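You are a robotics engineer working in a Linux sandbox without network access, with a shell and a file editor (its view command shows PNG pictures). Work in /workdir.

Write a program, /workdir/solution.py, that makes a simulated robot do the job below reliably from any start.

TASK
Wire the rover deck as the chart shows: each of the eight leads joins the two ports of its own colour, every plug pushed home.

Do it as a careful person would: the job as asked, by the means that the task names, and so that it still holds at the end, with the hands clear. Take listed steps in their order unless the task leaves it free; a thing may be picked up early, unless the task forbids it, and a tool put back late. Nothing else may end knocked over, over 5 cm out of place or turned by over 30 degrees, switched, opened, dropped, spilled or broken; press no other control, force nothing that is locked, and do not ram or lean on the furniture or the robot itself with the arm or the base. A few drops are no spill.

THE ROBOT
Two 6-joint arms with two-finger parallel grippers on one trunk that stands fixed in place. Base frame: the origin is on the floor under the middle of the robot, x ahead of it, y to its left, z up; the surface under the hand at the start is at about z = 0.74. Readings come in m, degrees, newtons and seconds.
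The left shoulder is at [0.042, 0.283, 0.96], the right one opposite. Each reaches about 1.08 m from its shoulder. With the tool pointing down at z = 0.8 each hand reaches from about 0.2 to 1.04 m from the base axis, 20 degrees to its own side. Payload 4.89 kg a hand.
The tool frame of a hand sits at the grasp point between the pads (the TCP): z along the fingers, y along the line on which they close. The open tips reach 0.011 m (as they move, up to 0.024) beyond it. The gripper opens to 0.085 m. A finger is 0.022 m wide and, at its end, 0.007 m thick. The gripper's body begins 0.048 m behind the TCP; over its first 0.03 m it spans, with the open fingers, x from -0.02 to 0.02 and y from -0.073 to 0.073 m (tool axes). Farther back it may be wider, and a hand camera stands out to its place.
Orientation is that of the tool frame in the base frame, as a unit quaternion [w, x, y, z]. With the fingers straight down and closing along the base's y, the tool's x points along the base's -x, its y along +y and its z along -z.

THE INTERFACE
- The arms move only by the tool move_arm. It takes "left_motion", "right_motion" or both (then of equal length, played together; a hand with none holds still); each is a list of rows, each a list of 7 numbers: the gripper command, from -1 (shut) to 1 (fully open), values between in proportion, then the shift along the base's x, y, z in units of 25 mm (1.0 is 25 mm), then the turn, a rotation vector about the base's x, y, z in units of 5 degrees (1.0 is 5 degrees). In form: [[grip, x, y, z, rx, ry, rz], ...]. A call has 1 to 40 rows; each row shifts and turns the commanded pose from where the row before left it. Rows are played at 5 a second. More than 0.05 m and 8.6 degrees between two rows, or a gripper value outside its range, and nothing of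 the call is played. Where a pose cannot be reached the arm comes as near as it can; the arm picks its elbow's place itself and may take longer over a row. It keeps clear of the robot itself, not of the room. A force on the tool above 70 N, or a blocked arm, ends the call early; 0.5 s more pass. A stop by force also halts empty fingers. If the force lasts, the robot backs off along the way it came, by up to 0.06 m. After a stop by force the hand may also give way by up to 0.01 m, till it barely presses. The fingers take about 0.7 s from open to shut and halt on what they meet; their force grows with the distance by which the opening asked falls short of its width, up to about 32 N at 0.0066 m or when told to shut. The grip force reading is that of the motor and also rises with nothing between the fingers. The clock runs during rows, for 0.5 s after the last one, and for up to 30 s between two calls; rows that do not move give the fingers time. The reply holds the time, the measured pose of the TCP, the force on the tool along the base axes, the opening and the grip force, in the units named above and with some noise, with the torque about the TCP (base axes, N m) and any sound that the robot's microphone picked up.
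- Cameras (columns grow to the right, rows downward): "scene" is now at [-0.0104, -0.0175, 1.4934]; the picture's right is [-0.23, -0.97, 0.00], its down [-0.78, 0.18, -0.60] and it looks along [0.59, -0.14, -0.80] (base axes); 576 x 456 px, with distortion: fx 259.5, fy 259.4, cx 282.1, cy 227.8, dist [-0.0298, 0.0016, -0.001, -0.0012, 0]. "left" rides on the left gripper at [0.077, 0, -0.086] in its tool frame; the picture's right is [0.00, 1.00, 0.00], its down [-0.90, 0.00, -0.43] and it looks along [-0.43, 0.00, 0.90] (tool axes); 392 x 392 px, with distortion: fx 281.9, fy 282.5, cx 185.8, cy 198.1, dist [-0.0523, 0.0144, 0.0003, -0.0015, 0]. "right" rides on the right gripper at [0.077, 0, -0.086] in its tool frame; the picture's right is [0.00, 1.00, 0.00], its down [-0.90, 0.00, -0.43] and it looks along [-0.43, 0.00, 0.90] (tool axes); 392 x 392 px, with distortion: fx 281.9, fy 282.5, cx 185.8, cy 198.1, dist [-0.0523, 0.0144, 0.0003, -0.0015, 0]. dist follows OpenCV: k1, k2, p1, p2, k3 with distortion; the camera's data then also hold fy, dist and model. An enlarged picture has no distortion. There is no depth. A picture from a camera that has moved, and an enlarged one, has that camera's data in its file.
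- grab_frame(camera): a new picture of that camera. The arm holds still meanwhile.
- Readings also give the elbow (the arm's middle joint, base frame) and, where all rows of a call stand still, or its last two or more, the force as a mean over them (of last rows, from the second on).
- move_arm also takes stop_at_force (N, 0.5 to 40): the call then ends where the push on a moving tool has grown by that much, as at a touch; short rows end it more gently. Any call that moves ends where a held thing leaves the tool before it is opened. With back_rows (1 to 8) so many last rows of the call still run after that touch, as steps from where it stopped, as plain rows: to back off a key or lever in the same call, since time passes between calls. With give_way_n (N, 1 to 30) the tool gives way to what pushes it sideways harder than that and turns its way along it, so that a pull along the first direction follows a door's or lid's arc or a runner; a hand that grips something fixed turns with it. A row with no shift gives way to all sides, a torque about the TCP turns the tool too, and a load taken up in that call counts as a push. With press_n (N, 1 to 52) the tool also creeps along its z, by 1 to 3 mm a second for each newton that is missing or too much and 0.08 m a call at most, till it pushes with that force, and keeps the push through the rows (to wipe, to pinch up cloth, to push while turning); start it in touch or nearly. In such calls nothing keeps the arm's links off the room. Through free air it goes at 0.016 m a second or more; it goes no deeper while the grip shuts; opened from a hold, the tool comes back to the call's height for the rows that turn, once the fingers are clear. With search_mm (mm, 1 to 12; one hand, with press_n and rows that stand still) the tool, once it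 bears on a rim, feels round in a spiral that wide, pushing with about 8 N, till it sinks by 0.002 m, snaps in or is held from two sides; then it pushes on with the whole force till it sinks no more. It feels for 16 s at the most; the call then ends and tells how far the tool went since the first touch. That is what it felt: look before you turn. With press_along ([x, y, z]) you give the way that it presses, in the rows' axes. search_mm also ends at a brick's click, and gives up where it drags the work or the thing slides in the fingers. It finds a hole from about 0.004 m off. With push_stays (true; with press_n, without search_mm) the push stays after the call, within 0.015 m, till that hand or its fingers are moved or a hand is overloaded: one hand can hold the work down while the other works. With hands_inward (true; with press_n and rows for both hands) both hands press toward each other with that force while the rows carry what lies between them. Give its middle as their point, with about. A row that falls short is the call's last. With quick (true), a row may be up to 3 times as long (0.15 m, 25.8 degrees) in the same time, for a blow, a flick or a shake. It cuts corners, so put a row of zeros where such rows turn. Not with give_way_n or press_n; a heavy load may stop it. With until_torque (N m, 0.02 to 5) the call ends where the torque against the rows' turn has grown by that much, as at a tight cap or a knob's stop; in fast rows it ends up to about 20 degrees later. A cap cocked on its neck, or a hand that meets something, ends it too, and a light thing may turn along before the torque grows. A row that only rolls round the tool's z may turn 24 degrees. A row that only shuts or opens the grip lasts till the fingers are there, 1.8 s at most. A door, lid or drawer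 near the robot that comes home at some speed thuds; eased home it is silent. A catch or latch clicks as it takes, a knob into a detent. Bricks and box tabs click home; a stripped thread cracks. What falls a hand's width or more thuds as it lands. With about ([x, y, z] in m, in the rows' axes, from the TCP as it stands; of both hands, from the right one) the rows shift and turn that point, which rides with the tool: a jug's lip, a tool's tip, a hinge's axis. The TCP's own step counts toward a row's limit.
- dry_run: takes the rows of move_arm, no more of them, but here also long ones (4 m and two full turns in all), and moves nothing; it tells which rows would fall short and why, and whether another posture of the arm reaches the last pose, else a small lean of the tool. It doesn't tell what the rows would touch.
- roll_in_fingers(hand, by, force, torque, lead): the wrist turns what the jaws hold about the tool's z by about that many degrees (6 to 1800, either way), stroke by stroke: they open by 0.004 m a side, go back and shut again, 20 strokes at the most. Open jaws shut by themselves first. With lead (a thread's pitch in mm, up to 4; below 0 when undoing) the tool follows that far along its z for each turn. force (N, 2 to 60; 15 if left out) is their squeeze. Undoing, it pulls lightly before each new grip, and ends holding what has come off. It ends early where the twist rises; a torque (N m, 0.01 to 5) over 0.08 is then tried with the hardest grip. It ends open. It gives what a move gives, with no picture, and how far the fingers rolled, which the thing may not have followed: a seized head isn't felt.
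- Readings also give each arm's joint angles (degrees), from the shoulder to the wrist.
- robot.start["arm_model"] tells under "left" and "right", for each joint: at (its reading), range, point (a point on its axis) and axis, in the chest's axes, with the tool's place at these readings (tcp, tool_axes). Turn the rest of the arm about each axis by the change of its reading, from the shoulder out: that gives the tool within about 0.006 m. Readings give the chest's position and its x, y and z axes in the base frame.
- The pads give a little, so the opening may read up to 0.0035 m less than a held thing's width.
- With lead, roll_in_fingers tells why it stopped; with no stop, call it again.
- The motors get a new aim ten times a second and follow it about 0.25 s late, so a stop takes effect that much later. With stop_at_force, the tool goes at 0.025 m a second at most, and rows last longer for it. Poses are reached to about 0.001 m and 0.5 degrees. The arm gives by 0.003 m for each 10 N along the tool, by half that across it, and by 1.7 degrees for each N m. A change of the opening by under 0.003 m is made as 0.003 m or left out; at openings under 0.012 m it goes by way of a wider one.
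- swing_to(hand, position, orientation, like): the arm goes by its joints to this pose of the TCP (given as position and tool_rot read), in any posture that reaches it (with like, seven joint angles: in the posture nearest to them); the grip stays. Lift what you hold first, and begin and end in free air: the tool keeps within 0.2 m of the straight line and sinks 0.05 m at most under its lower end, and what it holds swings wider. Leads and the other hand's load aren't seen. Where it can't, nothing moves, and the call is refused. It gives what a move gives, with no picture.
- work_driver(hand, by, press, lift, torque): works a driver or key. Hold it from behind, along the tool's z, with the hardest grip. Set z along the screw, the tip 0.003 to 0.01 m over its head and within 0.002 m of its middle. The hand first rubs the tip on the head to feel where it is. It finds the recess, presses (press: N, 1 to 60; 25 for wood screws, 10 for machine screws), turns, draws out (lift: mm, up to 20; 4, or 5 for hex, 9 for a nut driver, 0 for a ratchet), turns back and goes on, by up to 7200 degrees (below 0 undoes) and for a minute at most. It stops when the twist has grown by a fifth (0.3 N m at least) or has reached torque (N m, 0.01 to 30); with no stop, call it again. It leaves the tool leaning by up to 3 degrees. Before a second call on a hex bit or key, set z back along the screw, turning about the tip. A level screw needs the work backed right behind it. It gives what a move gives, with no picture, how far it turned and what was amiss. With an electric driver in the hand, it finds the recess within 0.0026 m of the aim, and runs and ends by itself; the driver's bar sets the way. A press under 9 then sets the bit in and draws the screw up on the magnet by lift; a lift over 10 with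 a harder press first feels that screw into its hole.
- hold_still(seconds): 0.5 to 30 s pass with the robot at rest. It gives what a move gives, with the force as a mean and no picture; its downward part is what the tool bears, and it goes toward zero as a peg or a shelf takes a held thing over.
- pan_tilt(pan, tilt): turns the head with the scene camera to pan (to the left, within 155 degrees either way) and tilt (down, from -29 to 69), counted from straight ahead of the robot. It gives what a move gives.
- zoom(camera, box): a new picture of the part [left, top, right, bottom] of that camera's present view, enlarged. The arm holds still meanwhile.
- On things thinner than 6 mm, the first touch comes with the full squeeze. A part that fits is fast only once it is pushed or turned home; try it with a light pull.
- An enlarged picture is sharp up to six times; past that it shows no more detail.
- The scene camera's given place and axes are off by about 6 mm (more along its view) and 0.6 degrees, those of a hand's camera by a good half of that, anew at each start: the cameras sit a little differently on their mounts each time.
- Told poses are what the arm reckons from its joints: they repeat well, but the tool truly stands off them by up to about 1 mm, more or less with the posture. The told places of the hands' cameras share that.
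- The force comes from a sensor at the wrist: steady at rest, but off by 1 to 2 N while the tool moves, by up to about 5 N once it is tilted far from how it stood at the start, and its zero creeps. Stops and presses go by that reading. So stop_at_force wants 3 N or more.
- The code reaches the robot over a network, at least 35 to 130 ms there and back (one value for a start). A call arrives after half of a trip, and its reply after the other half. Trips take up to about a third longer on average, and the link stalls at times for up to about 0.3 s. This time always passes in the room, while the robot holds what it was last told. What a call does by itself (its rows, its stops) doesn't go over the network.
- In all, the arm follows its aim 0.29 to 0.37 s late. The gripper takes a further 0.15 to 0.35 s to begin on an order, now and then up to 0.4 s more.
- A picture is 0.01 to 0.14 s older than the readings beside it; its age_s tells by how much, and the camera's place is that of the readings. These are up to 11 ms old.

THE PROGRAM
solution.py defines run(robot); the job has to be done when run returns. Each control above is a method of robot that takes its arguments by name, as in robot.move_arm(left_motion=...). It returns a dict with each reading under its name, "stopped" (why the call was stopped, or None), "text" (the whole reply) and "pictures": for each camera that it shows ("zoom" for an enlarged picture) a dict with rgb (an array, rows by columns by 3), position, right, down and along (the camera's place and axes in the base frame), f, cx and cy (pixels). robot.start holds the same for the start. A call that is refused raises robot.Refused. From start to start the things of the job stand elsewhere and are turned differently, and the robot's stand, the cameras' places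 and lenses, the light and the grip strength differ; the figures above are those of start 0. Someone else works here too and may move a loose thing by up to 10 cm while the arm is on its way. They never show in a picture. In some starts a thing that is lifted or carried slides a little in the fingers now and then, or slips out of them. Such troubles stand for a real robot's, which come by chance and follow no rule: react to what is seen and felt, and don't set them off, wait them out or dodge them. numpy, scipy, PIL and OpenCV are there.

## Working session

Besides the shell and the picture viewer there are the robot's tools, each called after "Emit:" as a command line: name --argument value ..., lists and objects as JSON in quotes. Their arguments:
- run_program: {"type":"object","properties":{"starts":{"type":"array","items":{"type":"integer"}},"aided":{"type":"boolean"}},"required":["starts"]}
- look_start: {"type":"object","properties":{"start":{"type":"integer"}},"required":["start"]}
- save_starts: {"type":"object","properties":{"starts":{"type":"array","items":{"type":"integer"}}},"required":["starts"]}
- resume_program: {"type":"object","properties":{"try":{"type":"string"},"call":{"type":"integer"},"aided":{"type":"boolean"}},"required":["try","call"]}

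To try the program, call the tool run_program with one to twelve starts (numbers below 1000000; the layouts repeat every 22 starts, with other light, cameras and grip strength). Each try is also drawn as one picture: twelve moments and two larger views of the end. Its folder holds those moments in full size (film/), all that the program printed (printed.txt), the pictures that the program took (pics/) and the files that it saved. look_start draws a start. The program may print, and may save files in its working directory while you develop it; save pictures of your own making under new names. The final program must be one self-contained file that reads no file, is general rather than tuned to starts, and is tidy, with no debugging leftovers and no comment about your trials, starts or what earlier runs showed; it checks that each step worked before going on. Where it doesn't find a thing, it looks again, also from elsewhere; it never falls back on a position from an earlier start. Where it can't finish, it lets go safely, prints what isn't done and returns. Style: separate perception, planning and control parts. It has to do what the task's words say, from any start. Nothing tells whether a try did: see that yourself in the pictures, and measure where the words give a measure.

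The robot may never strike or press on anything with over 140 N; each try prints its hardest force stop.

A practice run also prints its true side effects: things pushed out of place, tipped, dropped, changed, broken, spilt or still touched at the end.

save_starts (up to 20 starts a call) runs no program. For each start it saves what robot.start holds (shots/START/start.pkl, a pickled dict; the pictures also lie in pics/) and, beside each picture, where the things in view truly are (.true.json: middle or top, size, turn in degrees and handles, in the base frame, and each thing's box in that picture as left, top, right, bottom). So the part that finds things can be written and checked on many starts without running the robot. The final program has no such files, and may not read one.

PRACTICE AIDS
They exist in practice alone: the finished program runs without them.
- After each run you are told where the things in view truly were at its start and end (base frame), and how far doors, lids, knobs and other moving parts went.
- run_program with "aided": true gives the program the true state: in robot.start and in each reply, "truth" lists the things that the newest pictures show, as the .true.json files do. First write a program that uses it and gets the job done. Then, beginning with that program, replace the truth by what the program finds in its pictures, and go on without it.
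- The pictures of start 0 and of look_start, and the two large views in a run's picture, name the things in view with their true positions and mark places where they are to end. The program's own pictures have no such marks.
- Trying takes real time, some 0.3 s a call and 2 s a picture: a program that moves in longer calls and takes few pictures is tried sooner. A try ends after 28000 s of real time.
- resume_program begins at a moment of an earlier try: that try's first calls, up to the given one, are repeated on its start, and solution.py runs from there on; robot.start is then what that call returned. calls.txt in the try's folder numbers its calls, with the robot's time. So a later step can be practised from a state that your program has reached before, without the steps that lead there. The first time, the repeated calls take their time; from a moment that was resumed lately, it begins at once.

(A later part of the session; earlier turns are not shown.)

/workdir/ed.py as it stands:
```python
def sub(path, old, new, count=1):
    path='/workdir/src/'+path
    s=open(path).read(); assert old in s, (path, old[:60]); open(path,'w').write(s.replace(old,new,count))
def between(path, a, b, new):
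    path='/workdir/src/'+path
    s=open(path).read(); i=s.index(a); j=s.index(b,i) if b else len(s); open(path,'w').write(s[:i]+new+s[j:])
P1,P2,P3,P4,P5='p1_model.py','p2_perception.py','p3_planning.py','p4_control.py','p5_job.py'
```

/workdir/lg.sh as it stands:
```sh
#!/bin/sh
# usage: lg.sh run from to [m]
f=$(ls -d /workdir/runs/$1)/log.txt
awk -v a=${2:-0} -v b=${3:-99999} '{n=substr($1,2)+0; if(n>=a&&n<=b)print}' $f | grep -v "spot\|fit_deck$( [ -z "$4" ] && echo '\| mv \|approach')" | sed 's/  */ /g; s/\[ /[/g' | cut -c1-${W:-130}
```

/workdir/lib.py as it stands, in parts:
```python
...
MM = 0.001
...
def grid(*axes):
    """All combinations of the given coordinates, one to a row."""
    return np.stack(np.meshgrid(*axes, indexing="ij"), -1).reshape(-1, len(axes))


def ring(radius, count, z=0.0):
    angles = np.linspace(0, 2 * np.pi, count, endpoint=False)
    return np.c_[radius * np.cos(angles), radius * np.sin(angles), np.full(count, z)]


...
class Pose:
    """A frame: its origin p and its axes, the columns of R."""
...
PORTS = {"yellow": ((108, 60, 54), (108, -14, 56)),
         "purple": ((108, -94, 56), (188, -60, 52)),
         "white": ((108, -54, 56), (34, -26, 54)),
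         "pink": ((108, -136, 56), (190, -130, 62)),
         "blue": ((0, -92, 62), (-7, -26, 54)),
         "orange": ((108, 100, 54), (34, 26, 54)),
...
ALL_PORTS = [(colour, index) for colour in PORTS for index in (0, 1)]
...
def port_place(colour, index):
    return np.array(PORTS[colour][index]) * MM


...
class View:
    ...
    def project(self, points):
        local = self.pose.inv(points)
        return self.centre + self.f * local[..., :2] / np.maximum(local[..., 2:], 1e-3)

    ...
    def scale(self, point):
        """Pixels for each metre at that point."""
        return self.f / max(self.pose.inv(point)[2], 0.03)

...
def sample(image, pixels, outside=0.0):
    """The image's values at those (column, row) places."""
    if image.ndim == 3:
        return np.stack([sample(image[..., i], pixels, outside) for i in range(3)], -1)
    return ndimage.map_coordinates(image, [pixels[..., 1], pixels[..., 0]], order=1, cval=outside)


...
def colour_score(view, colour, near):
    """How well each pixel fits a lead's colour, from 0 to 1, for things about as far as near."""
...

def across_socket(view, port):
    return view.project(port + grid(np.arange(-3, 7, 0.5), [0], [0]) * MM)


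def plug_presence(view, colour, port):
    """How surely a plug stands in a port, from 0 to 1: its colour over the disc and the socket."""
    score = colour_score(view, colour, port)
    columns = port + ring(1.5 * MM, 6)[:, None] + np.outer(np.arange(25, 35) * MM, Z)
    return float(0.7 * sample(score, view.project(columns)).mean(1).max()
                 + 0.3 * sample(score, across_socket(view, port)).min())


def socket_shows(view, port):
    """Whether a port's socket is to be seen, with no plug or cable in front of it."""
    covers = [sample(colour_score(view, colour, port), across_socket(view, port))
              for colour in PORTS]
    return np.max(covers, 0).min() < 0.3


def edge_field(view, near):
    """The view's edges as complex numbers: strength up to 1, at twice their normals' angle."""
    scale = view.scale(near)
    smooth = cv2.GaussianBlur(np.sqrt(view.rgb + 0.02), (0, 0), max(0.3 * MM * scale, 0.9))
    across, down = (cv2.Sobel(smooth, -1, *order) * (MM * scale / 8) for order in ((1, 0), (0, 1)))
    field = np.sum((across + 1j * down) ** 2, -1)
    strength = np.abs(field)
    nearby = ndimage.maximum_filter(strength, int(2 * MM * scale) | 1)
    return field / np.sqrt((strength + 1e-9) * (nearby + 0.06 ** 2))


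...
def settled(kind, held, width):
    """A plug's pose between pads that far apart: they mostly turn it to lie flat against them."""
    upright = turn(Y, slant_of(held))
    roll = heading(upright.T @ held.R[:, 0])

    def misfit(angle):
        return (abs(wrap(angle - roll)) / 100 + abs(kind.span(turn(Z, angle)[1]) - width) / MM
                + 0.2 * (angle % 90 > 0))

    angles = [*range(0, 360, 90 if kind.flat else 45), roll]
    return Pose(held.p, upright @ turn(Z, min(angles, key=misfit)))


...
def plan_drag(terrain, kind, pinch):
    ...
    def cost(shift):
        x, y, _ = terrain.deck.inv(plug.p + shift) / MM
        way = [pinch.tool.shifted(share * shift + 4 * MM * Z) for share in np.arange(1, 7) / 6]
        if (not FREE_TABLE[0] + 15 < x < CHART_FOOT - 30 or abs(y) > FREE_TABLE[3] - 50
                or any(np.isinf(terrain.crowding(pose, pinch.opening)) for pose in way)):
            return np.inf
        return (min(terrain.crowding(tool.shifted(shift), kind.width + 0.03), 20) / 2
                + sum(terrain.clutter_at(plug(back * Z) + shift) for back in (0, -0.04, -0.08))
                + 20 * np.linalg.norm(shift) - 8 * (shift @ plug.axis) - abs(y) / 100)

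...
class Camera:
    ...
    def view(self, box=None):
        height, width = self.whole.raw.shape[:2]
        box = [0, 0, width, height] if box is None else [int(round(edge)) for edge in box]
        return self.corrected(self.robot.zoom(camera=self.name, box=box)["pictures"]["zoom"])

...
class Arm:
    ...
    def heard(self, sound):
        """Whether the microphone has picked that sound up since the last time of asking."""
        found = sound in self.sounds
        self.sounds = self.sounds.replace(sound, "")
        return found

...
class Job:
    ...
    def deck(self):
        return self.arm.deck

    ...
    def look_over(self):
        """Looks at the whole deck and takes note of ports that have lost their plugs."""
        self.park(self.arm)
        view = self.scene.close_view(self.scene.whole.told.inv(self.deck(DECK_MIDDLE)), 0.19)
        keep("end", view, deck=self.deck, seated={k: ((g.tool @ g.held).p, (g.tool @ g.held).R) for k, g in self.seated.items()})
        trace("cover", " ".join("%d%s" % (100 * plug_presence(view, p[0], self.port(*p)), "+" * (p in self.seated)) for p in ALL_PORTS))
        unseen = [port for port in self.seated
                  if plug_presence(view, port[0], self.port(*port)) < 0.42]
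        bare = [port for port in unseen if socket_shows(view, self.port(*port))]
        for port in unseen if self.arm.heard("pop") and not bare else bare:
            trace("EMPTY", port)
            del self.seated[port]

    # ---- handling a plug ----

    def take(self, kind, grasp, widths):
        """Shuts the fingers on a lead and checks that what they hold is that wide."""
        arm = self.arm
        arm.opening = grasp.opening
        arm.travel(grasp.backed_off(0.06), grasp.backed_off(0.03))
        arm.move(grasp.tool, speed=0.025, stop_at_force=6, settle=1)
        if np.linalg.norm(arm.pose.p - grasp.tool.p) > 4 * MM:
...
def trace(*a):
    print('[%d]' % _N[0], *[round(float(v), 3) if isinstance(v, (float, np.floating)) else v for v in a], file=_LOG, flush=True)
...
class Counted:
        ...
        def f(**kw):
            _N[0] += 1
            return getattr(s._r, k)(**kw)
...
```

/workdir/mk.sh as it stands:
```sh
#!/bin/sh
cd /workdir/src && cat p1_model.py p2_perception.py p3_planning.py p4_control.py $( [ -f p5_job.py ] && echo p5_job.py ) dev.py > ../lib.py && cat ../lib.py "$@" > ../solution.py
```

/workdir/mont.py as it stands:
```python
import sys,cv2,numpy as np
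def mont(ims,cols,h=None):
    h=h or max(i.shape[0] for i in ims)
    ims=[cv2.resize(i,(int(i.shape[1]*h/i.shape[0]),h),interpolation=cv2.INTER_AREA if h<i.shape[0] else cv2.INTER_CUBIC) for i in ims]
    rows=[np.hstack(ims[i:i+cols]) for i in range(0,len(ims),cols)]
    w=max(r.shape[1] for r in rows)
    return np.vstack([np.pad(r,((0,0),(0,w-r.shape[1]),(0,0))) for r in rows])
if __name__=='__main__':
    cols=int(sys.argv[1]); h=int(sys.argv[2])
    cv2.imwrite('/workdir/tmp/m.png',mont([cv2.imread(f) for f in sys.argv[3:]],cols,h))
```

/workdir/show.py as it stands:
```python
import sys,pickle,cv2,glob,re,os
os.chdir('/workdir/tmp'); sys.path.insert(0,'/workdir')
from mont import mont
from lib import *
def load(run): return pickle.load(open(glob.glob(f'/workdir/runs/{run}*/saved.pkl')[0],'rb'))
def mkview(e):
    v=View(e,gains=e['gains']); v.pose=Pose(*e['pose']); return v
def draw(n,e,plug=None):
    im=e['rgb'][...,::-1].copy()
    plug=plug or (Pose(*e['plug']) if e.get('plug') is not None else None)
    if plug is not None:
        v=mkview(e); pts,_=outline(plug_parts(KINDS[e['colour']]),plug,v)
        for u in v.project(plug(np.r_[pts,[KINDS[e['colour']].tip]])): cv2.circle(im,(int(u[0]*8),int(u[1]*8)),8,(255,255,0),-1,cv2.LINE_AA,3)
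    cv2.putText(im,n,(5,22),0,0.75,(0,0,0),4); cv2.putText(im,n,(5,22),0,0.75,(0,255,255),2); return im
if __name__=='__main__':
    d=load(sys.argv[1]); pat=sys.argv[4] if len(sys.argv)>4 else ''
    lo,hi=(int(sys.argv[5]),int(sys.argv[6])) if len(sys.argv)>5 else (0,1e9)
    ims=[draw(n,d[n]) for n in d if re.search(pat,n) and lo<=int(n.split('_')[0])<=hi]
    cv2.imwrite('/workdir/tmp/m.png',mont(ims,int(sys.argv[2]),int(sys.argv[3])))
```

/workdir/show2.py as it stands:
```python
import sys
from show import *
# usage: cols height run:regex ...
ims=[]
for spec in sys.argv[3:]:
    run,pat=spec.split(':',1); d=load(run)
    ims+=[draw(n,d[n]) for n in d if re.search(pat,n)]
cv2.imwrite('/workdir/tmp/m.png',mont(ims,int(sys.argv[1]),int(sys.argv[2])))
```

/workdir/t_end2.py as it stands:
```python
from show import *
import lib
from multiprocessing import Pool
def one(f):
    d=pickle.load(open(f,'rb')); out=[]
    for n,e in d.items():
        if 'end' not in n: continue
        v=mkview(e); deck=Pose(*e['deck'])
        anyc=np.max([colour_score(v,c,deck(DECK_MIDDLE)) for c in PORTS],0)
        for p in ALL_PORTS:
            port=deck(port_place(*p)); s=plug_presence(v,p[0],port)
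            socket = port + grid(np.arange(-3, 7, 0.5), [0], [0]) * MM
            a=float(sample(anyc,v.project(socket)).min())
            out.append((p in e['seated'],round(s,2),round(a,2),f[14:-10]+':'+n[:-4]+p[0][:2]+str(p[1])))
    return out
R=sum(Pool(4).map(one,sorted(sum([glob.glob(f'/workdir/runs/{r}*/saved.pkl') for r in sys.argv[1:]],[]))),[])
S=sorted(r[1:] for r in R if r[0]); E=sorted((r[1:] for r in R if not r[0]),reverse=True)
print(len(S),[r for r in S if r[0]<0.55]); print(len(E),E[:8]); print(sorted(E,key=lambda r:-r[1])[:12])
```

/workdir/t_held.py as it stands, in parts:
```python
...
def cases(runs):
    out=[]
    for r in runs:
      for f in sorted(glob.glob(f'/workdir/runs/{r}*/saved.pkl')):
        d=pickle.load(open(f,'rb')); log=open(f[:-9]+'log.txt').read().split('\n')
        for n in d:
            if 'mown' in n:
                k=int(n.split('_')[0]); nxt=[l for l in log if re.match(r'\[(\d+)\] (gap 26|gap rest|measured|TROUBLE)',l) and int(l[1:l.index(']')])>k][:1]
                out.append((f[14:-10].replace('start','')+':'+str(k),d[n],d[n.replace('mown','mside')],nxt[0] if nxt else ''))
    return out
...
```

```bash
cd /workdir && W=110 ./lg.sh 033_start2008 480 810 | grep -v "support\|insertion\|located\|gap touch\|gap rest True F" | head -50; python3 - <<'EOF'
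from show import *
d=load('033_start2008'); ims=[]
ks=[k for k in d if 'end' in k]; print(ks)
for k in [k for k in ks if int(k[:3]) in (255,314,367,547,567)]+ks[-1:]:
    e=d[k]; v=mkview(e); deck=Pose(*e['deck']); p=deck(np.array([130,-90,80])*MM); u=v.project(p); h=int(0.1*v.scale(p))
    im=cv2.getRectSubPix(e['rgb'][...,::-1].copy(),(2*h,2*h),tuple(map(float,u))); im=cv2.resize(im,(450,450),interpolation=cv2.INTER_CUBIC); cv2.putText(im,k,(5,18),0,0.6,(0,255,255),2); ims.append(im)
cv2.imwrite('/workdir/tmp/m.png',mont(ims,3,450))
EOF
```

```text
[482] put_down
[496] grasp 3.417 ('c(-6.3,22.5) a30 r0', 20, [-74.0, 33.0, 2.0]) cable 8
[503] measured c(-6.3,22.5) a30 r0 -> c(-5.9,22.8) a36 r0 [0.0 41.9]
[508] gap plain [-0.4 -0.1 1.2] snap
[513] cover 69+ 100+ 29 100+ 96+ 88+ 100+ 100+ 100+ 100+ 100+ 69+ 100+ 100+ 100+ 100+
[513] ==== PLUG purple [0] 622.6
[547] cover 69+ 100+ 29 100+ 96+ 89+ 100+ 100+ 100+ 100+ 100+ 69+ 100+ 100+ 100+ 100+
[547] UNPLUG ('purple', 1)
[555] measured c(-2.4,20.8) a35 r90 -> c(-2.8,20.5) a35 r90 [0.0 26.9]
[558] measured c(-2.4,20.8) a35 r90 -> c(-2.8,20.5) a35 r90 [0.0 26.2]
[561] measured c(-2.4,20.8) a35 r90 -> c(-2.8,20.5) a35 r90 [0.0 27.4]
[561] TROUBLE purple the plug does not show in the fingers
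[561] put_down
[567] cover 69+ 100+ 0 0 96+ 89+ 0+ 1+ 100+ 100+ 100+ 69+ 100+ 100+ 100+ 100+
[567] EMPTY ('pink', 0)
[567] EMPTY ('pink', 1)
[567] ==== PLUG purple [0, 1] 1105.9
[577] grasp inf None cable 1
[583] grasp 7.315 ('c(-3.6,25.9) a50 r82', 19, [127.0, 15.0, 8.0]) cable 1
[590] measured c(-3.6,25.9) a50 r90 -> c(-3.0,25.1) a50 r90 [0.0 39.8]
[596] gap plain [-0.9 -0.1 10.5] , , 
[600] gap again [-2.5 -0.1 7.7] , , 
[601] gap plain [-1.3 0.2 0.8] , , snap
[604] ==== PLUG purple [1] 1182.5
[614] grasp 71.141 ('c(0.8,21.6) a60 r82', 23, [54.0, 12.0, 17.0]) cable 7
[614] pinch c(0.0,18.0) a74 r65 24 [45.0, 0.0, 0.0] None
[618] put_down
[632] grasp -6.451 ('c(-2.5,25.9) a55 r90', 21, [62.0, 35.0, 2.0]) cable 8
[639] measured c(-2.5,25.9) a55 r90 -> c(-1.7,26.5) a55 r90 [0.0 57.0]
[644] gap plain [-0.7 0.2 0.5] , , snap
[649] cover 69+ 100+ 69+ 100+ 95+ 88+ 0 0 100+ 100+ 100+ 69+ 100+ 100+ 100+ 100+
[649] ==== PLUG pink [0, 1] 1266.1
[659] grasp 6.844 ('c(-3.6,25.9) a50 r90', 21, [138.0, 40.0, 1.0]) cable 3
[665] grasp 12.513 ('c(-2.5,25.9) a55 r82', 23, [134.0, 34.0, -8.0]) cable 9
[673] measured c(-3.6,25.9) a50 r90 -> c(-3.2,26.2) a50 r90 [0.0 42.3]
[679] gap plain [-0.7 0. 0.9] , , snap
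[682] ==== PLUG pink [1] 1338.9
[692] grasp 66.433 ('c(0.2,22.0) a55 r0', 29, [94.0, 13.0, -1.0]) cable 3
[692] pinch c(0.0,18.0) a-68 r-179 27 [-85.0, 0.0, 0.0] None
[696] put_down
[710] grasp inf None cable 5
[710] pinch c(0.0,20.5) a-90 r180 27 [-82.0, 0.0, 0.0] None
[714] put_down
[728] grasp inf None cable 6
[728] pinch c(0.0,20.5) a-90 r180 27 [-84.0, 0.0, 0.0] None
[732] put_down
[746] grasp inf None cable 6
[748] cover 69+ 100+ 69+ 100+ 96+ 88+ 100+ 9 100+ 100+ 100+ 69+ 100+ 100+ 100+ 100+
[748] UNPLUG ('pink', 0)
[756] measured c(-3.2,26.2) a50 r90 -> c(-3.6,25.9) a50 r90 [0.0 42.5]
['068_end', '127_end', '202_end', '255_end', '314_end', '367_end', '420_end', '513_end', '547_end', '567_end', '649_end', '748_end', '810_end']
```

View /workdir/tmp/m.png

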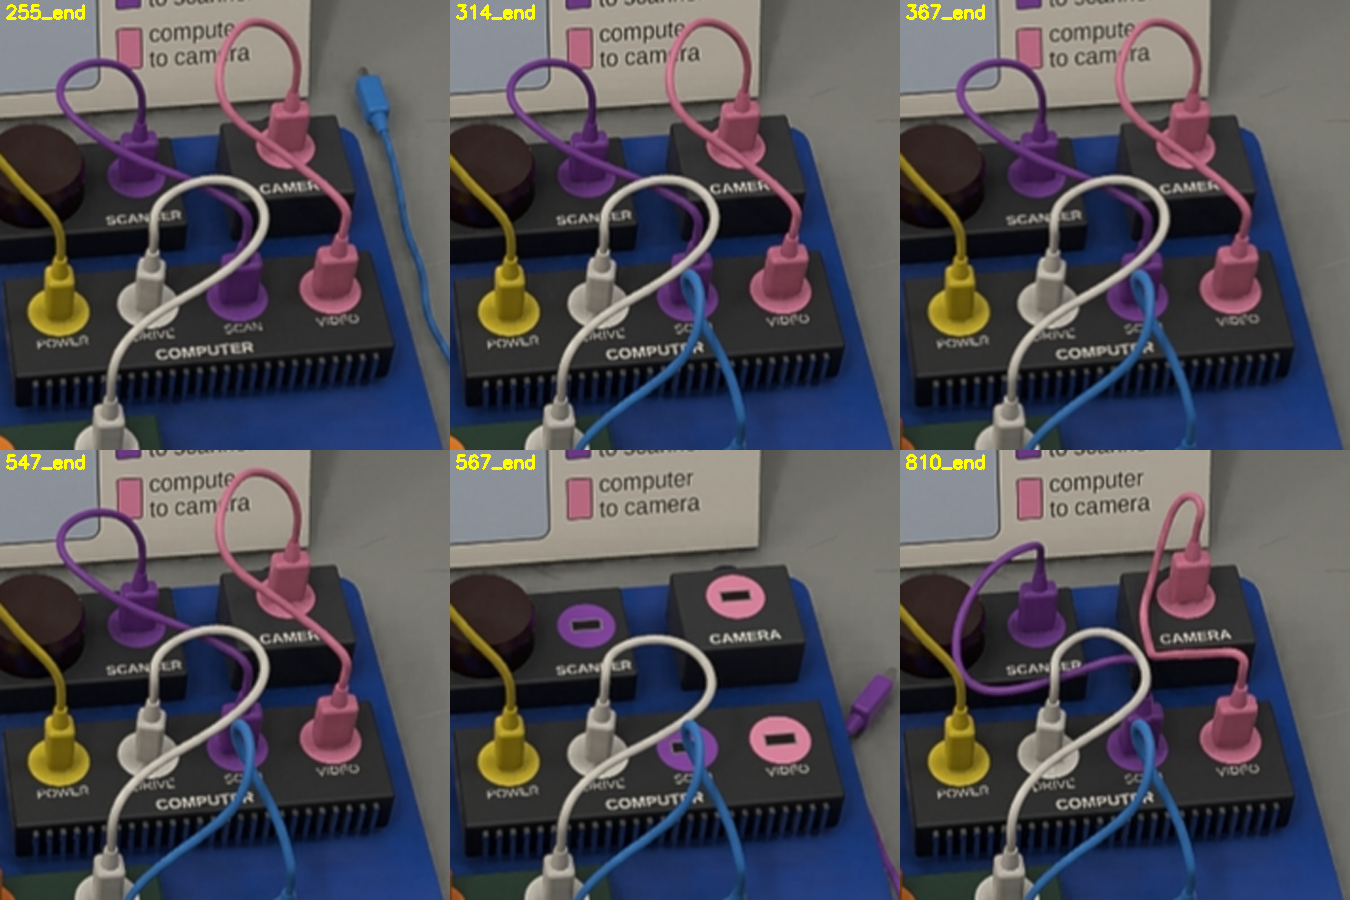

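```bash
cd /workdir && W=110 ./lg.sh 033_start2006 98 215 | grep -v "support\|gap" | head -20; echo; W=110 ./lg.sh 033_start11009 200 490 | grep -v "support\|gap\|insertion" | head -44;  python3 show2.py 6 280 '033_start2006:(1[1-4]\d_(m|stuck)|110_close[01])'
```

```text
[100] ==== PLUG purple [1] 190.4
[110] located purple [151.1 -236.3 14.6] yaw -116 pitch 29 roll -114 0.885
[110] grasp -4.876 ('c(-2.2,22.0) a40 r98', 23, [51.0, 20.0, -15.0]) cable 2
[117] measured c(-2.2,22.0) a40 r98 -> c(-2.2,22.0) a40 r98 [0.0 34.2]
[117] insertion cable -157 lean -82
[140] measured c(-2.2,22.0) a40 r98 -> c(-2.0,23.4) a40 r98 [0.0 21.0]
[140] insertion cable -157 lean -82
[163] measured c(-2.0,23.4) a40 r98 -> c(-1.6,23.7) a40 r98 [0.0 18.9]
[163] insertion cable -157 lean -82
[183] TROUBLE purple the plug does not go in
[183] put_down
[187] ==== PLUG purple [1] 359.0
[197] located purple [123.7 -239.5 10.3] yaw -120 pitch 16 roll -7 0.842
[197] grasp 65.942 ('c(-0.6,22.3) a50 r0', 29, [55.0, 24.0, -7.0]) cable 8
[197] pinch c(0.0,18.0) a74 r7 28 [60.0, 0.0, 0.0] None
[201] put_down
[215] located purple [117.4 -235. 10. ] yaw -112 pitch 21 roll 1 0.857
[215] grasp 7.159 ('c(-2.9,21.6) a35 r0', 29, [68.0, 34.0, 1.0]) cable 8

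[208] cover 100+ 100+ 100+ 100+ 85+ 88+ 0 18 22 0 0 0 0 0 0 3
[208] ==== PLUG pink [0, 1] 392.9
[218] located pink [33.3 -364.4 4.2] yaw -178 pitch -1 roll 0 0.852
[218] grasp inf None cable 9
[224] located pink [280.7 -356.3 5. ] yaw 2 pitch 2 roll 1 0.859
[224] grasp inf None cable 9
[224] pinch c(-25.0,23.4) a-90 r-170 17 [2.0, 0.0, -10.0] None
[229] TROUBLE pink the fingers did not shut on what they were to take
[232] ==== PLUG pink [0, 1] 429.8
[242] located pink [33.9 -364.2 4.8] yaw -178 pitch -2 roll -0 0.854
[242] grasp inf None cable 9
[248] located pink [281.6 -355.2 3.9] yaw 2 pitch 0 roll 1 0.845
[248] grasp inf None cable 9
[248] pinch c(-36.0,20.7) a-90 r180 14 [2.0, 0.0, 0.0] [-67.61 18.12 0. ]
[264] located pink [-28.7 -374.8 4. ] yaw -166 pitch -0 roll -2 0.854
[264] grasp inf None cable 9
[270] located pink [214.9 -335.7 4.1] yaw 3 pitch 1 roll 1 0.856
[270] grasp inf None cable 9
[270] pinch c(0.0,20.7) a-90 r180 27 [3.0, 0.0, 0.0] [-48.3 -12.94 0. ]
[286] located pink [-76.6 -383.8 4.3] yaw -163 pitch 1 roll -1 0.814
[286] grasp inf None cable 9
[292] located pink [166.4 -347.4 3.3] yaw 2 pitch 1 roll 2 0.867
[292] grasp inf None cable 9
[292] pinch c(0.0,20.7) a-90 r180 23 [2.0, 0.0, 0.0] [50. 0. 0.]
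[308] located pink [-31. -373.5 4.9] yaw -171 pitch -1 roll -1 0.859
[308] grasp inf None cable 9
[314] located pink [215. -346.6 4. ] yaw 3 pitch 1 roll 1 0.847
[314] grasp inf None cable 9
[314] TROUBLE pink no plug of the lead can be taken
[316] ==== PLUG pink [0, 1] 557.6
[326] located pink [-30.9 -373.6 4.5] yaw -171 pitch -2 roll -1 0.843
[326] grasp inf None cable 9
[332] located pink [214.9 -346.4 3.7] yaw 4 pitch 1 roll 1 0.868
[332] grasp inf None cable 9
[332] pinch c(0.0,20.7) a-90 r180 27 [4.0, 0.0, 0.0] [-50. 0. 0.]
[348] located pink [-77.4 -381.6 4.1] yaw -166 pitch 1 roll -3 0.854
[348] grasp inf None cable 9
[354] located pink [166.6 -345.6 3.7] yaw 4 pitch 2 roll 0 0.872
[354] grasp inf None cable 9
[354] pinch c(0.0,20.7) a-90 r180 27 [4.0, 0.0, 0.0] [50. 0. 0.]
[370] located pink [-30.6 -372. 3.7] yaw -173 pitch 2 roll -1 0.838
[370] grasp inf None cable 9
[376] located pink [216. -344.6 3.2] yaw 5 pitch 0 roll -1 0.88
[376] grasp inf None cable 9
```

View /workdir/tmp/m.png

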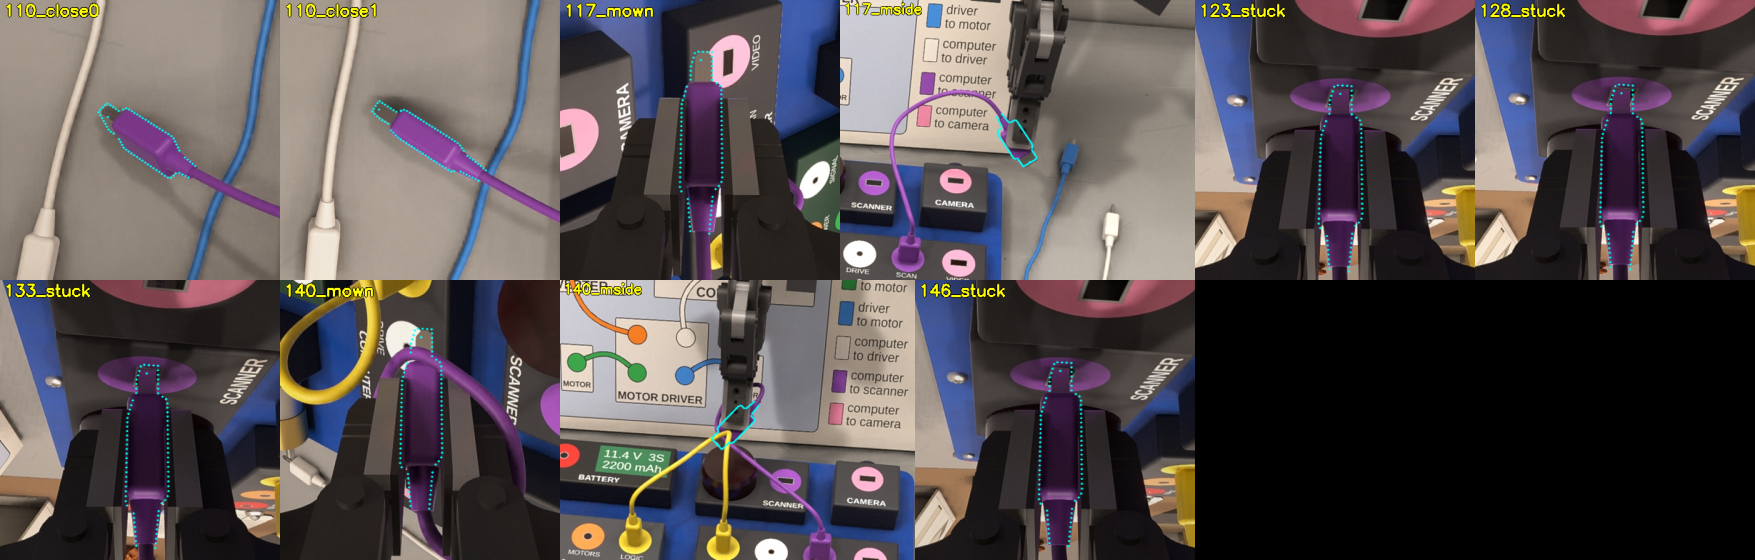

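```bash
cd /workdir && cat > e.py <<'EOF'
from ed import *
sub(P3,'''    angles = [*range(0, 360, 90 if kind.flat else 45), roll]
''','''    angles = range(0, 360, 90) if kind.flat else [*range(0, 360, 45), roll]
''')
sub(P3,'kind.width + 0.03), 20) / 2','kind.width + 0.03), 30) / 2')
sub(P2,'''    return np.max(covers, 0).min() < 0.3''','''    return np.mean(np.max(covers, 0) < 0.4) > 0.15''')
between(P5,'        unseen = [port for port in self.seated','    # ---- handling a plug','''        popped = self.arm.heard("pop")
        unseen = [port for port in self.seated
                  if plug_presence(view, port[0], self.port(*port)) < (0.42 if popped else 0.1)]
        bare = [port for port in unseen if socket_shows(view, self.port(*port))]
        for port in unseen if popped and not bare else bare:
            trace("EMPTY", port)
            del self.seated[port]

''')
EOF
python3 e.py && ./mk.sh && W=140 ./lg.sh 033_start777 222 262 m | grep -v "support\|gap\|insertion" | grep -v "mv" ; W=150 ./lg.sh 033_start777 238 243 m; sed -i 's/a=float(sample(anyc,v.project(socket)).min())/a=float((sample(anyc,v.project(socket))<0.4).mean())/; s/key=lambda r:-r\[1\]/key=lambda r:r[1]/' t_end2.py; OMP_NUM_THREADS=1 python3 t_end2.py 032 033 | cut -c1-900
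```

```text
[228] ==== PLUG pink [1] 441.0
[238] located pink [144.6 -272.1 7.5] yaw -103 pitch 1 roll -88 0.84
[238] grasp -9.16 ('c(-2.5,25.9) a55 r90', 21, [78.0, 34.0, 2.0]) cable 7
[242] TROUBLE pink the lead slipped out of the fingers
[244] ==== PLUG pink [1] 465.9
[254] located pink [191.9 -267.7 7.6] yaw -81 pitch 2 roll -86 0.86
[254] grasp -9.039 ('c(-2.5,25.9) a55 r90', 21, [102.0, 33.0, 5.0]) cable 6
[261] measured c(-2.5,25.9) a55 r90 -> c(-1.1,25.6) a55 r90 [0.0 45.7]
[238] located pink [144.6 -272.1 7.5] yaw -103 pitch 1 roll -88 0.84
[238] grasp -9.16 ('c(-2.5,25.9) a55 r90', 21, [78.0, 34.0, 2.0]) cable 7
[239] mv r 456.9 18 [618.6 -235.9 800.2] [78. 35. 2.] F [0.3 -0.2 -0.2] w 21.3 
[240] mv r 459.2 8 [617.6 -235.1 769.7] [78. 34. 2.] F [0.5 -0.5 -0.1] w 21.3 s 
[241] mv r 460.6 2 [617.6 -235.1 769.7] [78. 34. 2.] F [0.5 -0.6 0. ] w 10.0 
[242] mv r 462.4 6 [608.6 -196. 887.4] [78. 34. 2.] F [1. -1.1 -0.3] w 0.0 ['thud'] row 6 (right hand): the held thing left the tool
[242] TROUBLE pink the lead slipped out of the fingers
[243] mv r 463.9 2 [608.6 -196. 887.3] [78. 34. 2.] F [1.2 -0.9 0. ] w 8.1 
1800 [(0.0, 0.25, '033_start2008:567pi0'), (0.01, 0.15, '033_start2008:567pi1'), (0.3, 0.05, '033_start2008:314pu0'), (0.3, 0.1, '033_start2008:367pu0'), (0.49, 0.0, '032_start1888:452pu0'), (0.49, 0.0, '032_start440:327pu0'), (0.5, 0.0, '032_start1888:395pu0'), (0.5, 0.0, '033_start2004:329wh1'), (0.51, 0.0, '032_start1888:510pu0'), (0.51, 0.0, '032_start440:435pu0'), (0.51, 0.1, '033_start2006:466pu0'), (0.51, 0.1, '033_start2006:519pu0'), (0.53, 0.0, '032_start1888:198pu0'), (0.53, 0.0, '032_start1888:344pu0'), (0.53, 0.1, '033_start2006:671pu0'), (0.54, 0.0, '032_start1888:271pu0'), (0.54, 0.1, '033_start2006:578pu0')]
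1352 [(0.33, 0.5, '032_start1888:066bl0'), (0.31, 0.6, '033_start2010:271bl1'), (0.31, 0.6, '033_start2010:186bl1'), (0.31, 0.6, '033_start2010:127bl1'), (0.31, 0.6, '033_start2010:068bl1'), (0.3, 0.55, '032_start1888:271bl0'), (0.3, 0.5, '032_start1888:198bl0'), (0.3, 0.05, '033_start2008:513pu0')]
[(0.29, 0.0, '033_start2008:547pu0'), (0.29, 0.0, '033_start2008:420pu0'), (0.21, 0.0, '032_start11009:251pi1'), (0.2, 0.0, '032_start1555:066pi1'), (0.2, 0.0, '032_start11009:197pi1'), (0.19, 0.0, '033_start11009:208pi1'), (0.19, 0.0, '032_start1555:123pi0'), (0.18, 0.0, '032_start1555:123pi1'), (0.17, 0.0, '032_start1555:193pi0'), (0.13, 0.0, '033_start2004:068pi1'), (0.3, 0.05, '033_start2008:513pu0'), (0.11, 0.05, '032_start11009:066pi1')]
```

```bash
cd /workdir && cat > t_end2.py <<'EOF'
from show import *
from multiprocessing import Pool
def one(f):
    d=pickle.load(open(f,'rb')); out=[]
    for n,e in d.items():
        if 'end' not in n: continue
        v=mkview(e); deck=Pose(*e['deck']); V=v.rgb.max(2)
        for p in ALL_PORTS:
            port=deck(port_place(*p)); s=plug_presence(v,p[0],port)
            pts=port+grid(np.arange(-3,4.1,0.5),[-1,0,1],[0])*MM
            a=float(sample(V,v.project(pts)).min()/np.median(sample(V,v.project(port+ring(11*MM,24)))))
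            out.append((p in e['seated'],round(s,2),round(a,2),f[14:-10].replace('_start',':')+':'+n[:-4]+p[0][:2]+str(p[1]),p[0]))
    return out
R=sum(Pool(2).map(one,sorted(sum([glob.glob(f'/workdir/runs/{r}*/saved.pkl') for r in sys.argv[1:]],[]))),[])
for c in PORTS:
    S=[r for r in R if r[0] and r[4]==c and r[1]>0.05]; E=[r for r in R if not r[0] and r[4]==c]
    print(c,'seated',np.percentile([r[2] for r in S],[0,2,50]),'empty',np.percentile([r[2] for r in E],[50,90,98,100]) if E else '', 'presence of empty',np.percentile([r[1] for r in E],[50,90,100]) if E else '')
print([r[1:4] for r in R if r[0] and r[1]<0.45])
EOF
OMP_NUM_THREADS=1 python3 t_end2.py 021 032 033 | cut -c1-400
```

```text
yellow seated [0.42 0.48 0.55] empty [0.13 0.14 0.14 0.14] presence of empty [0. 0. 0.]
purple seated [0.17 0.32 0.53] empty [0.18 0.21 0.63 0.66] presence of empty [0.  0.  0.3]
white seated [0.35 0.38 0.54] empty [0.12 0.18 0.46 0.53] presence of empty [0.   0.   0.08]
pink seated [0.5  0.52 0.61] empty [0.16 0.22 0.26 0.27] presence of empty [0.   0.07 0.21]
blue seated [0.37 0.39 0.49] empty [0.15 0.18 0.21 0.23] presence of empty [0.15 0.27 0.33]
orange seated [0.27 0.35 0.51] empty [0.16 0.23 0.28 0.29] presence of empty [0.   0.   0.03]
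red seated [0.46 0.47 0.55] empty [0.17 0.21 0.23 0.26] presence of empty [0.   0.   0.02]
green seated [0.31 0.34 0.42] empty [0.2  0.25 0.29 0.3 ] presence of empty [0.01 0.19 0.3 ]
[(0.1, 0.48, '021:22011:303wh1'), (0.0, 0.23, '021:4414:319pu1'), (0.3, 0.65, '033:2008:314pu0'), (0.3, 0.59, '033:2008:367pu0'), (0.0, 0.15, '033:2008:567pi0'), (0.01, 0.14, '033:2008:567pi1')]
```

```bash
cd /workdir && cat > e.py <<'EOF'
from ed import *
between(P2,'def across_socket','def edge_field','''def plug_presence(view, colour, port):
    """How surely a plug stands in a port, from 0 to 1: its colour over the disc and the socket."""
    score = colour_score(view, colour, port)
    columns = port + ring(1.5 * MM, 6)[:, None] + np.outer(np.arange(25, 35) * MM, Z)
    socket = port + grid(np.arange(-3, 7, 0.5), [0], [0]) * MM
    return float(0.7 * sample(score, view.project(columns)).mean(1).max()
                 + 0.3 * sample(score, view.project(socket)).min())


def socket_shows(view, port):
    """Whether a port's dark socket is to be seen, with no plug or cable in front of it."""
    socket, disc = (sample(view.rgb, view.project(port + points * MM)).max(1)
                    for points in (grid(np.arange(-3, 4.1, 0.5), [-1, 0, 1], [0]), ring(11, 24)))
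    return socket.min() < 0.33 * np.median(disc)


''')
sub(P5,'(0.42 if popped else 0.1)','(0.42 if popped else 0.25)')
EOF
python3 e.py && ./mk.sh; python3 -c "print([(n, n%22) for n in (3000,3001,3002,3004,3005,3006,3007,3008,3010,3017,3019,3021)])"
```

```text
[(3000, 8), (3001, 9), (3002, 10), (3004, 12), (3005, 13), (3006, 14), (3007, 15), (3008, 16), (3010, 18), (3017, 3), (3019, 5), (3021, 7)]
```

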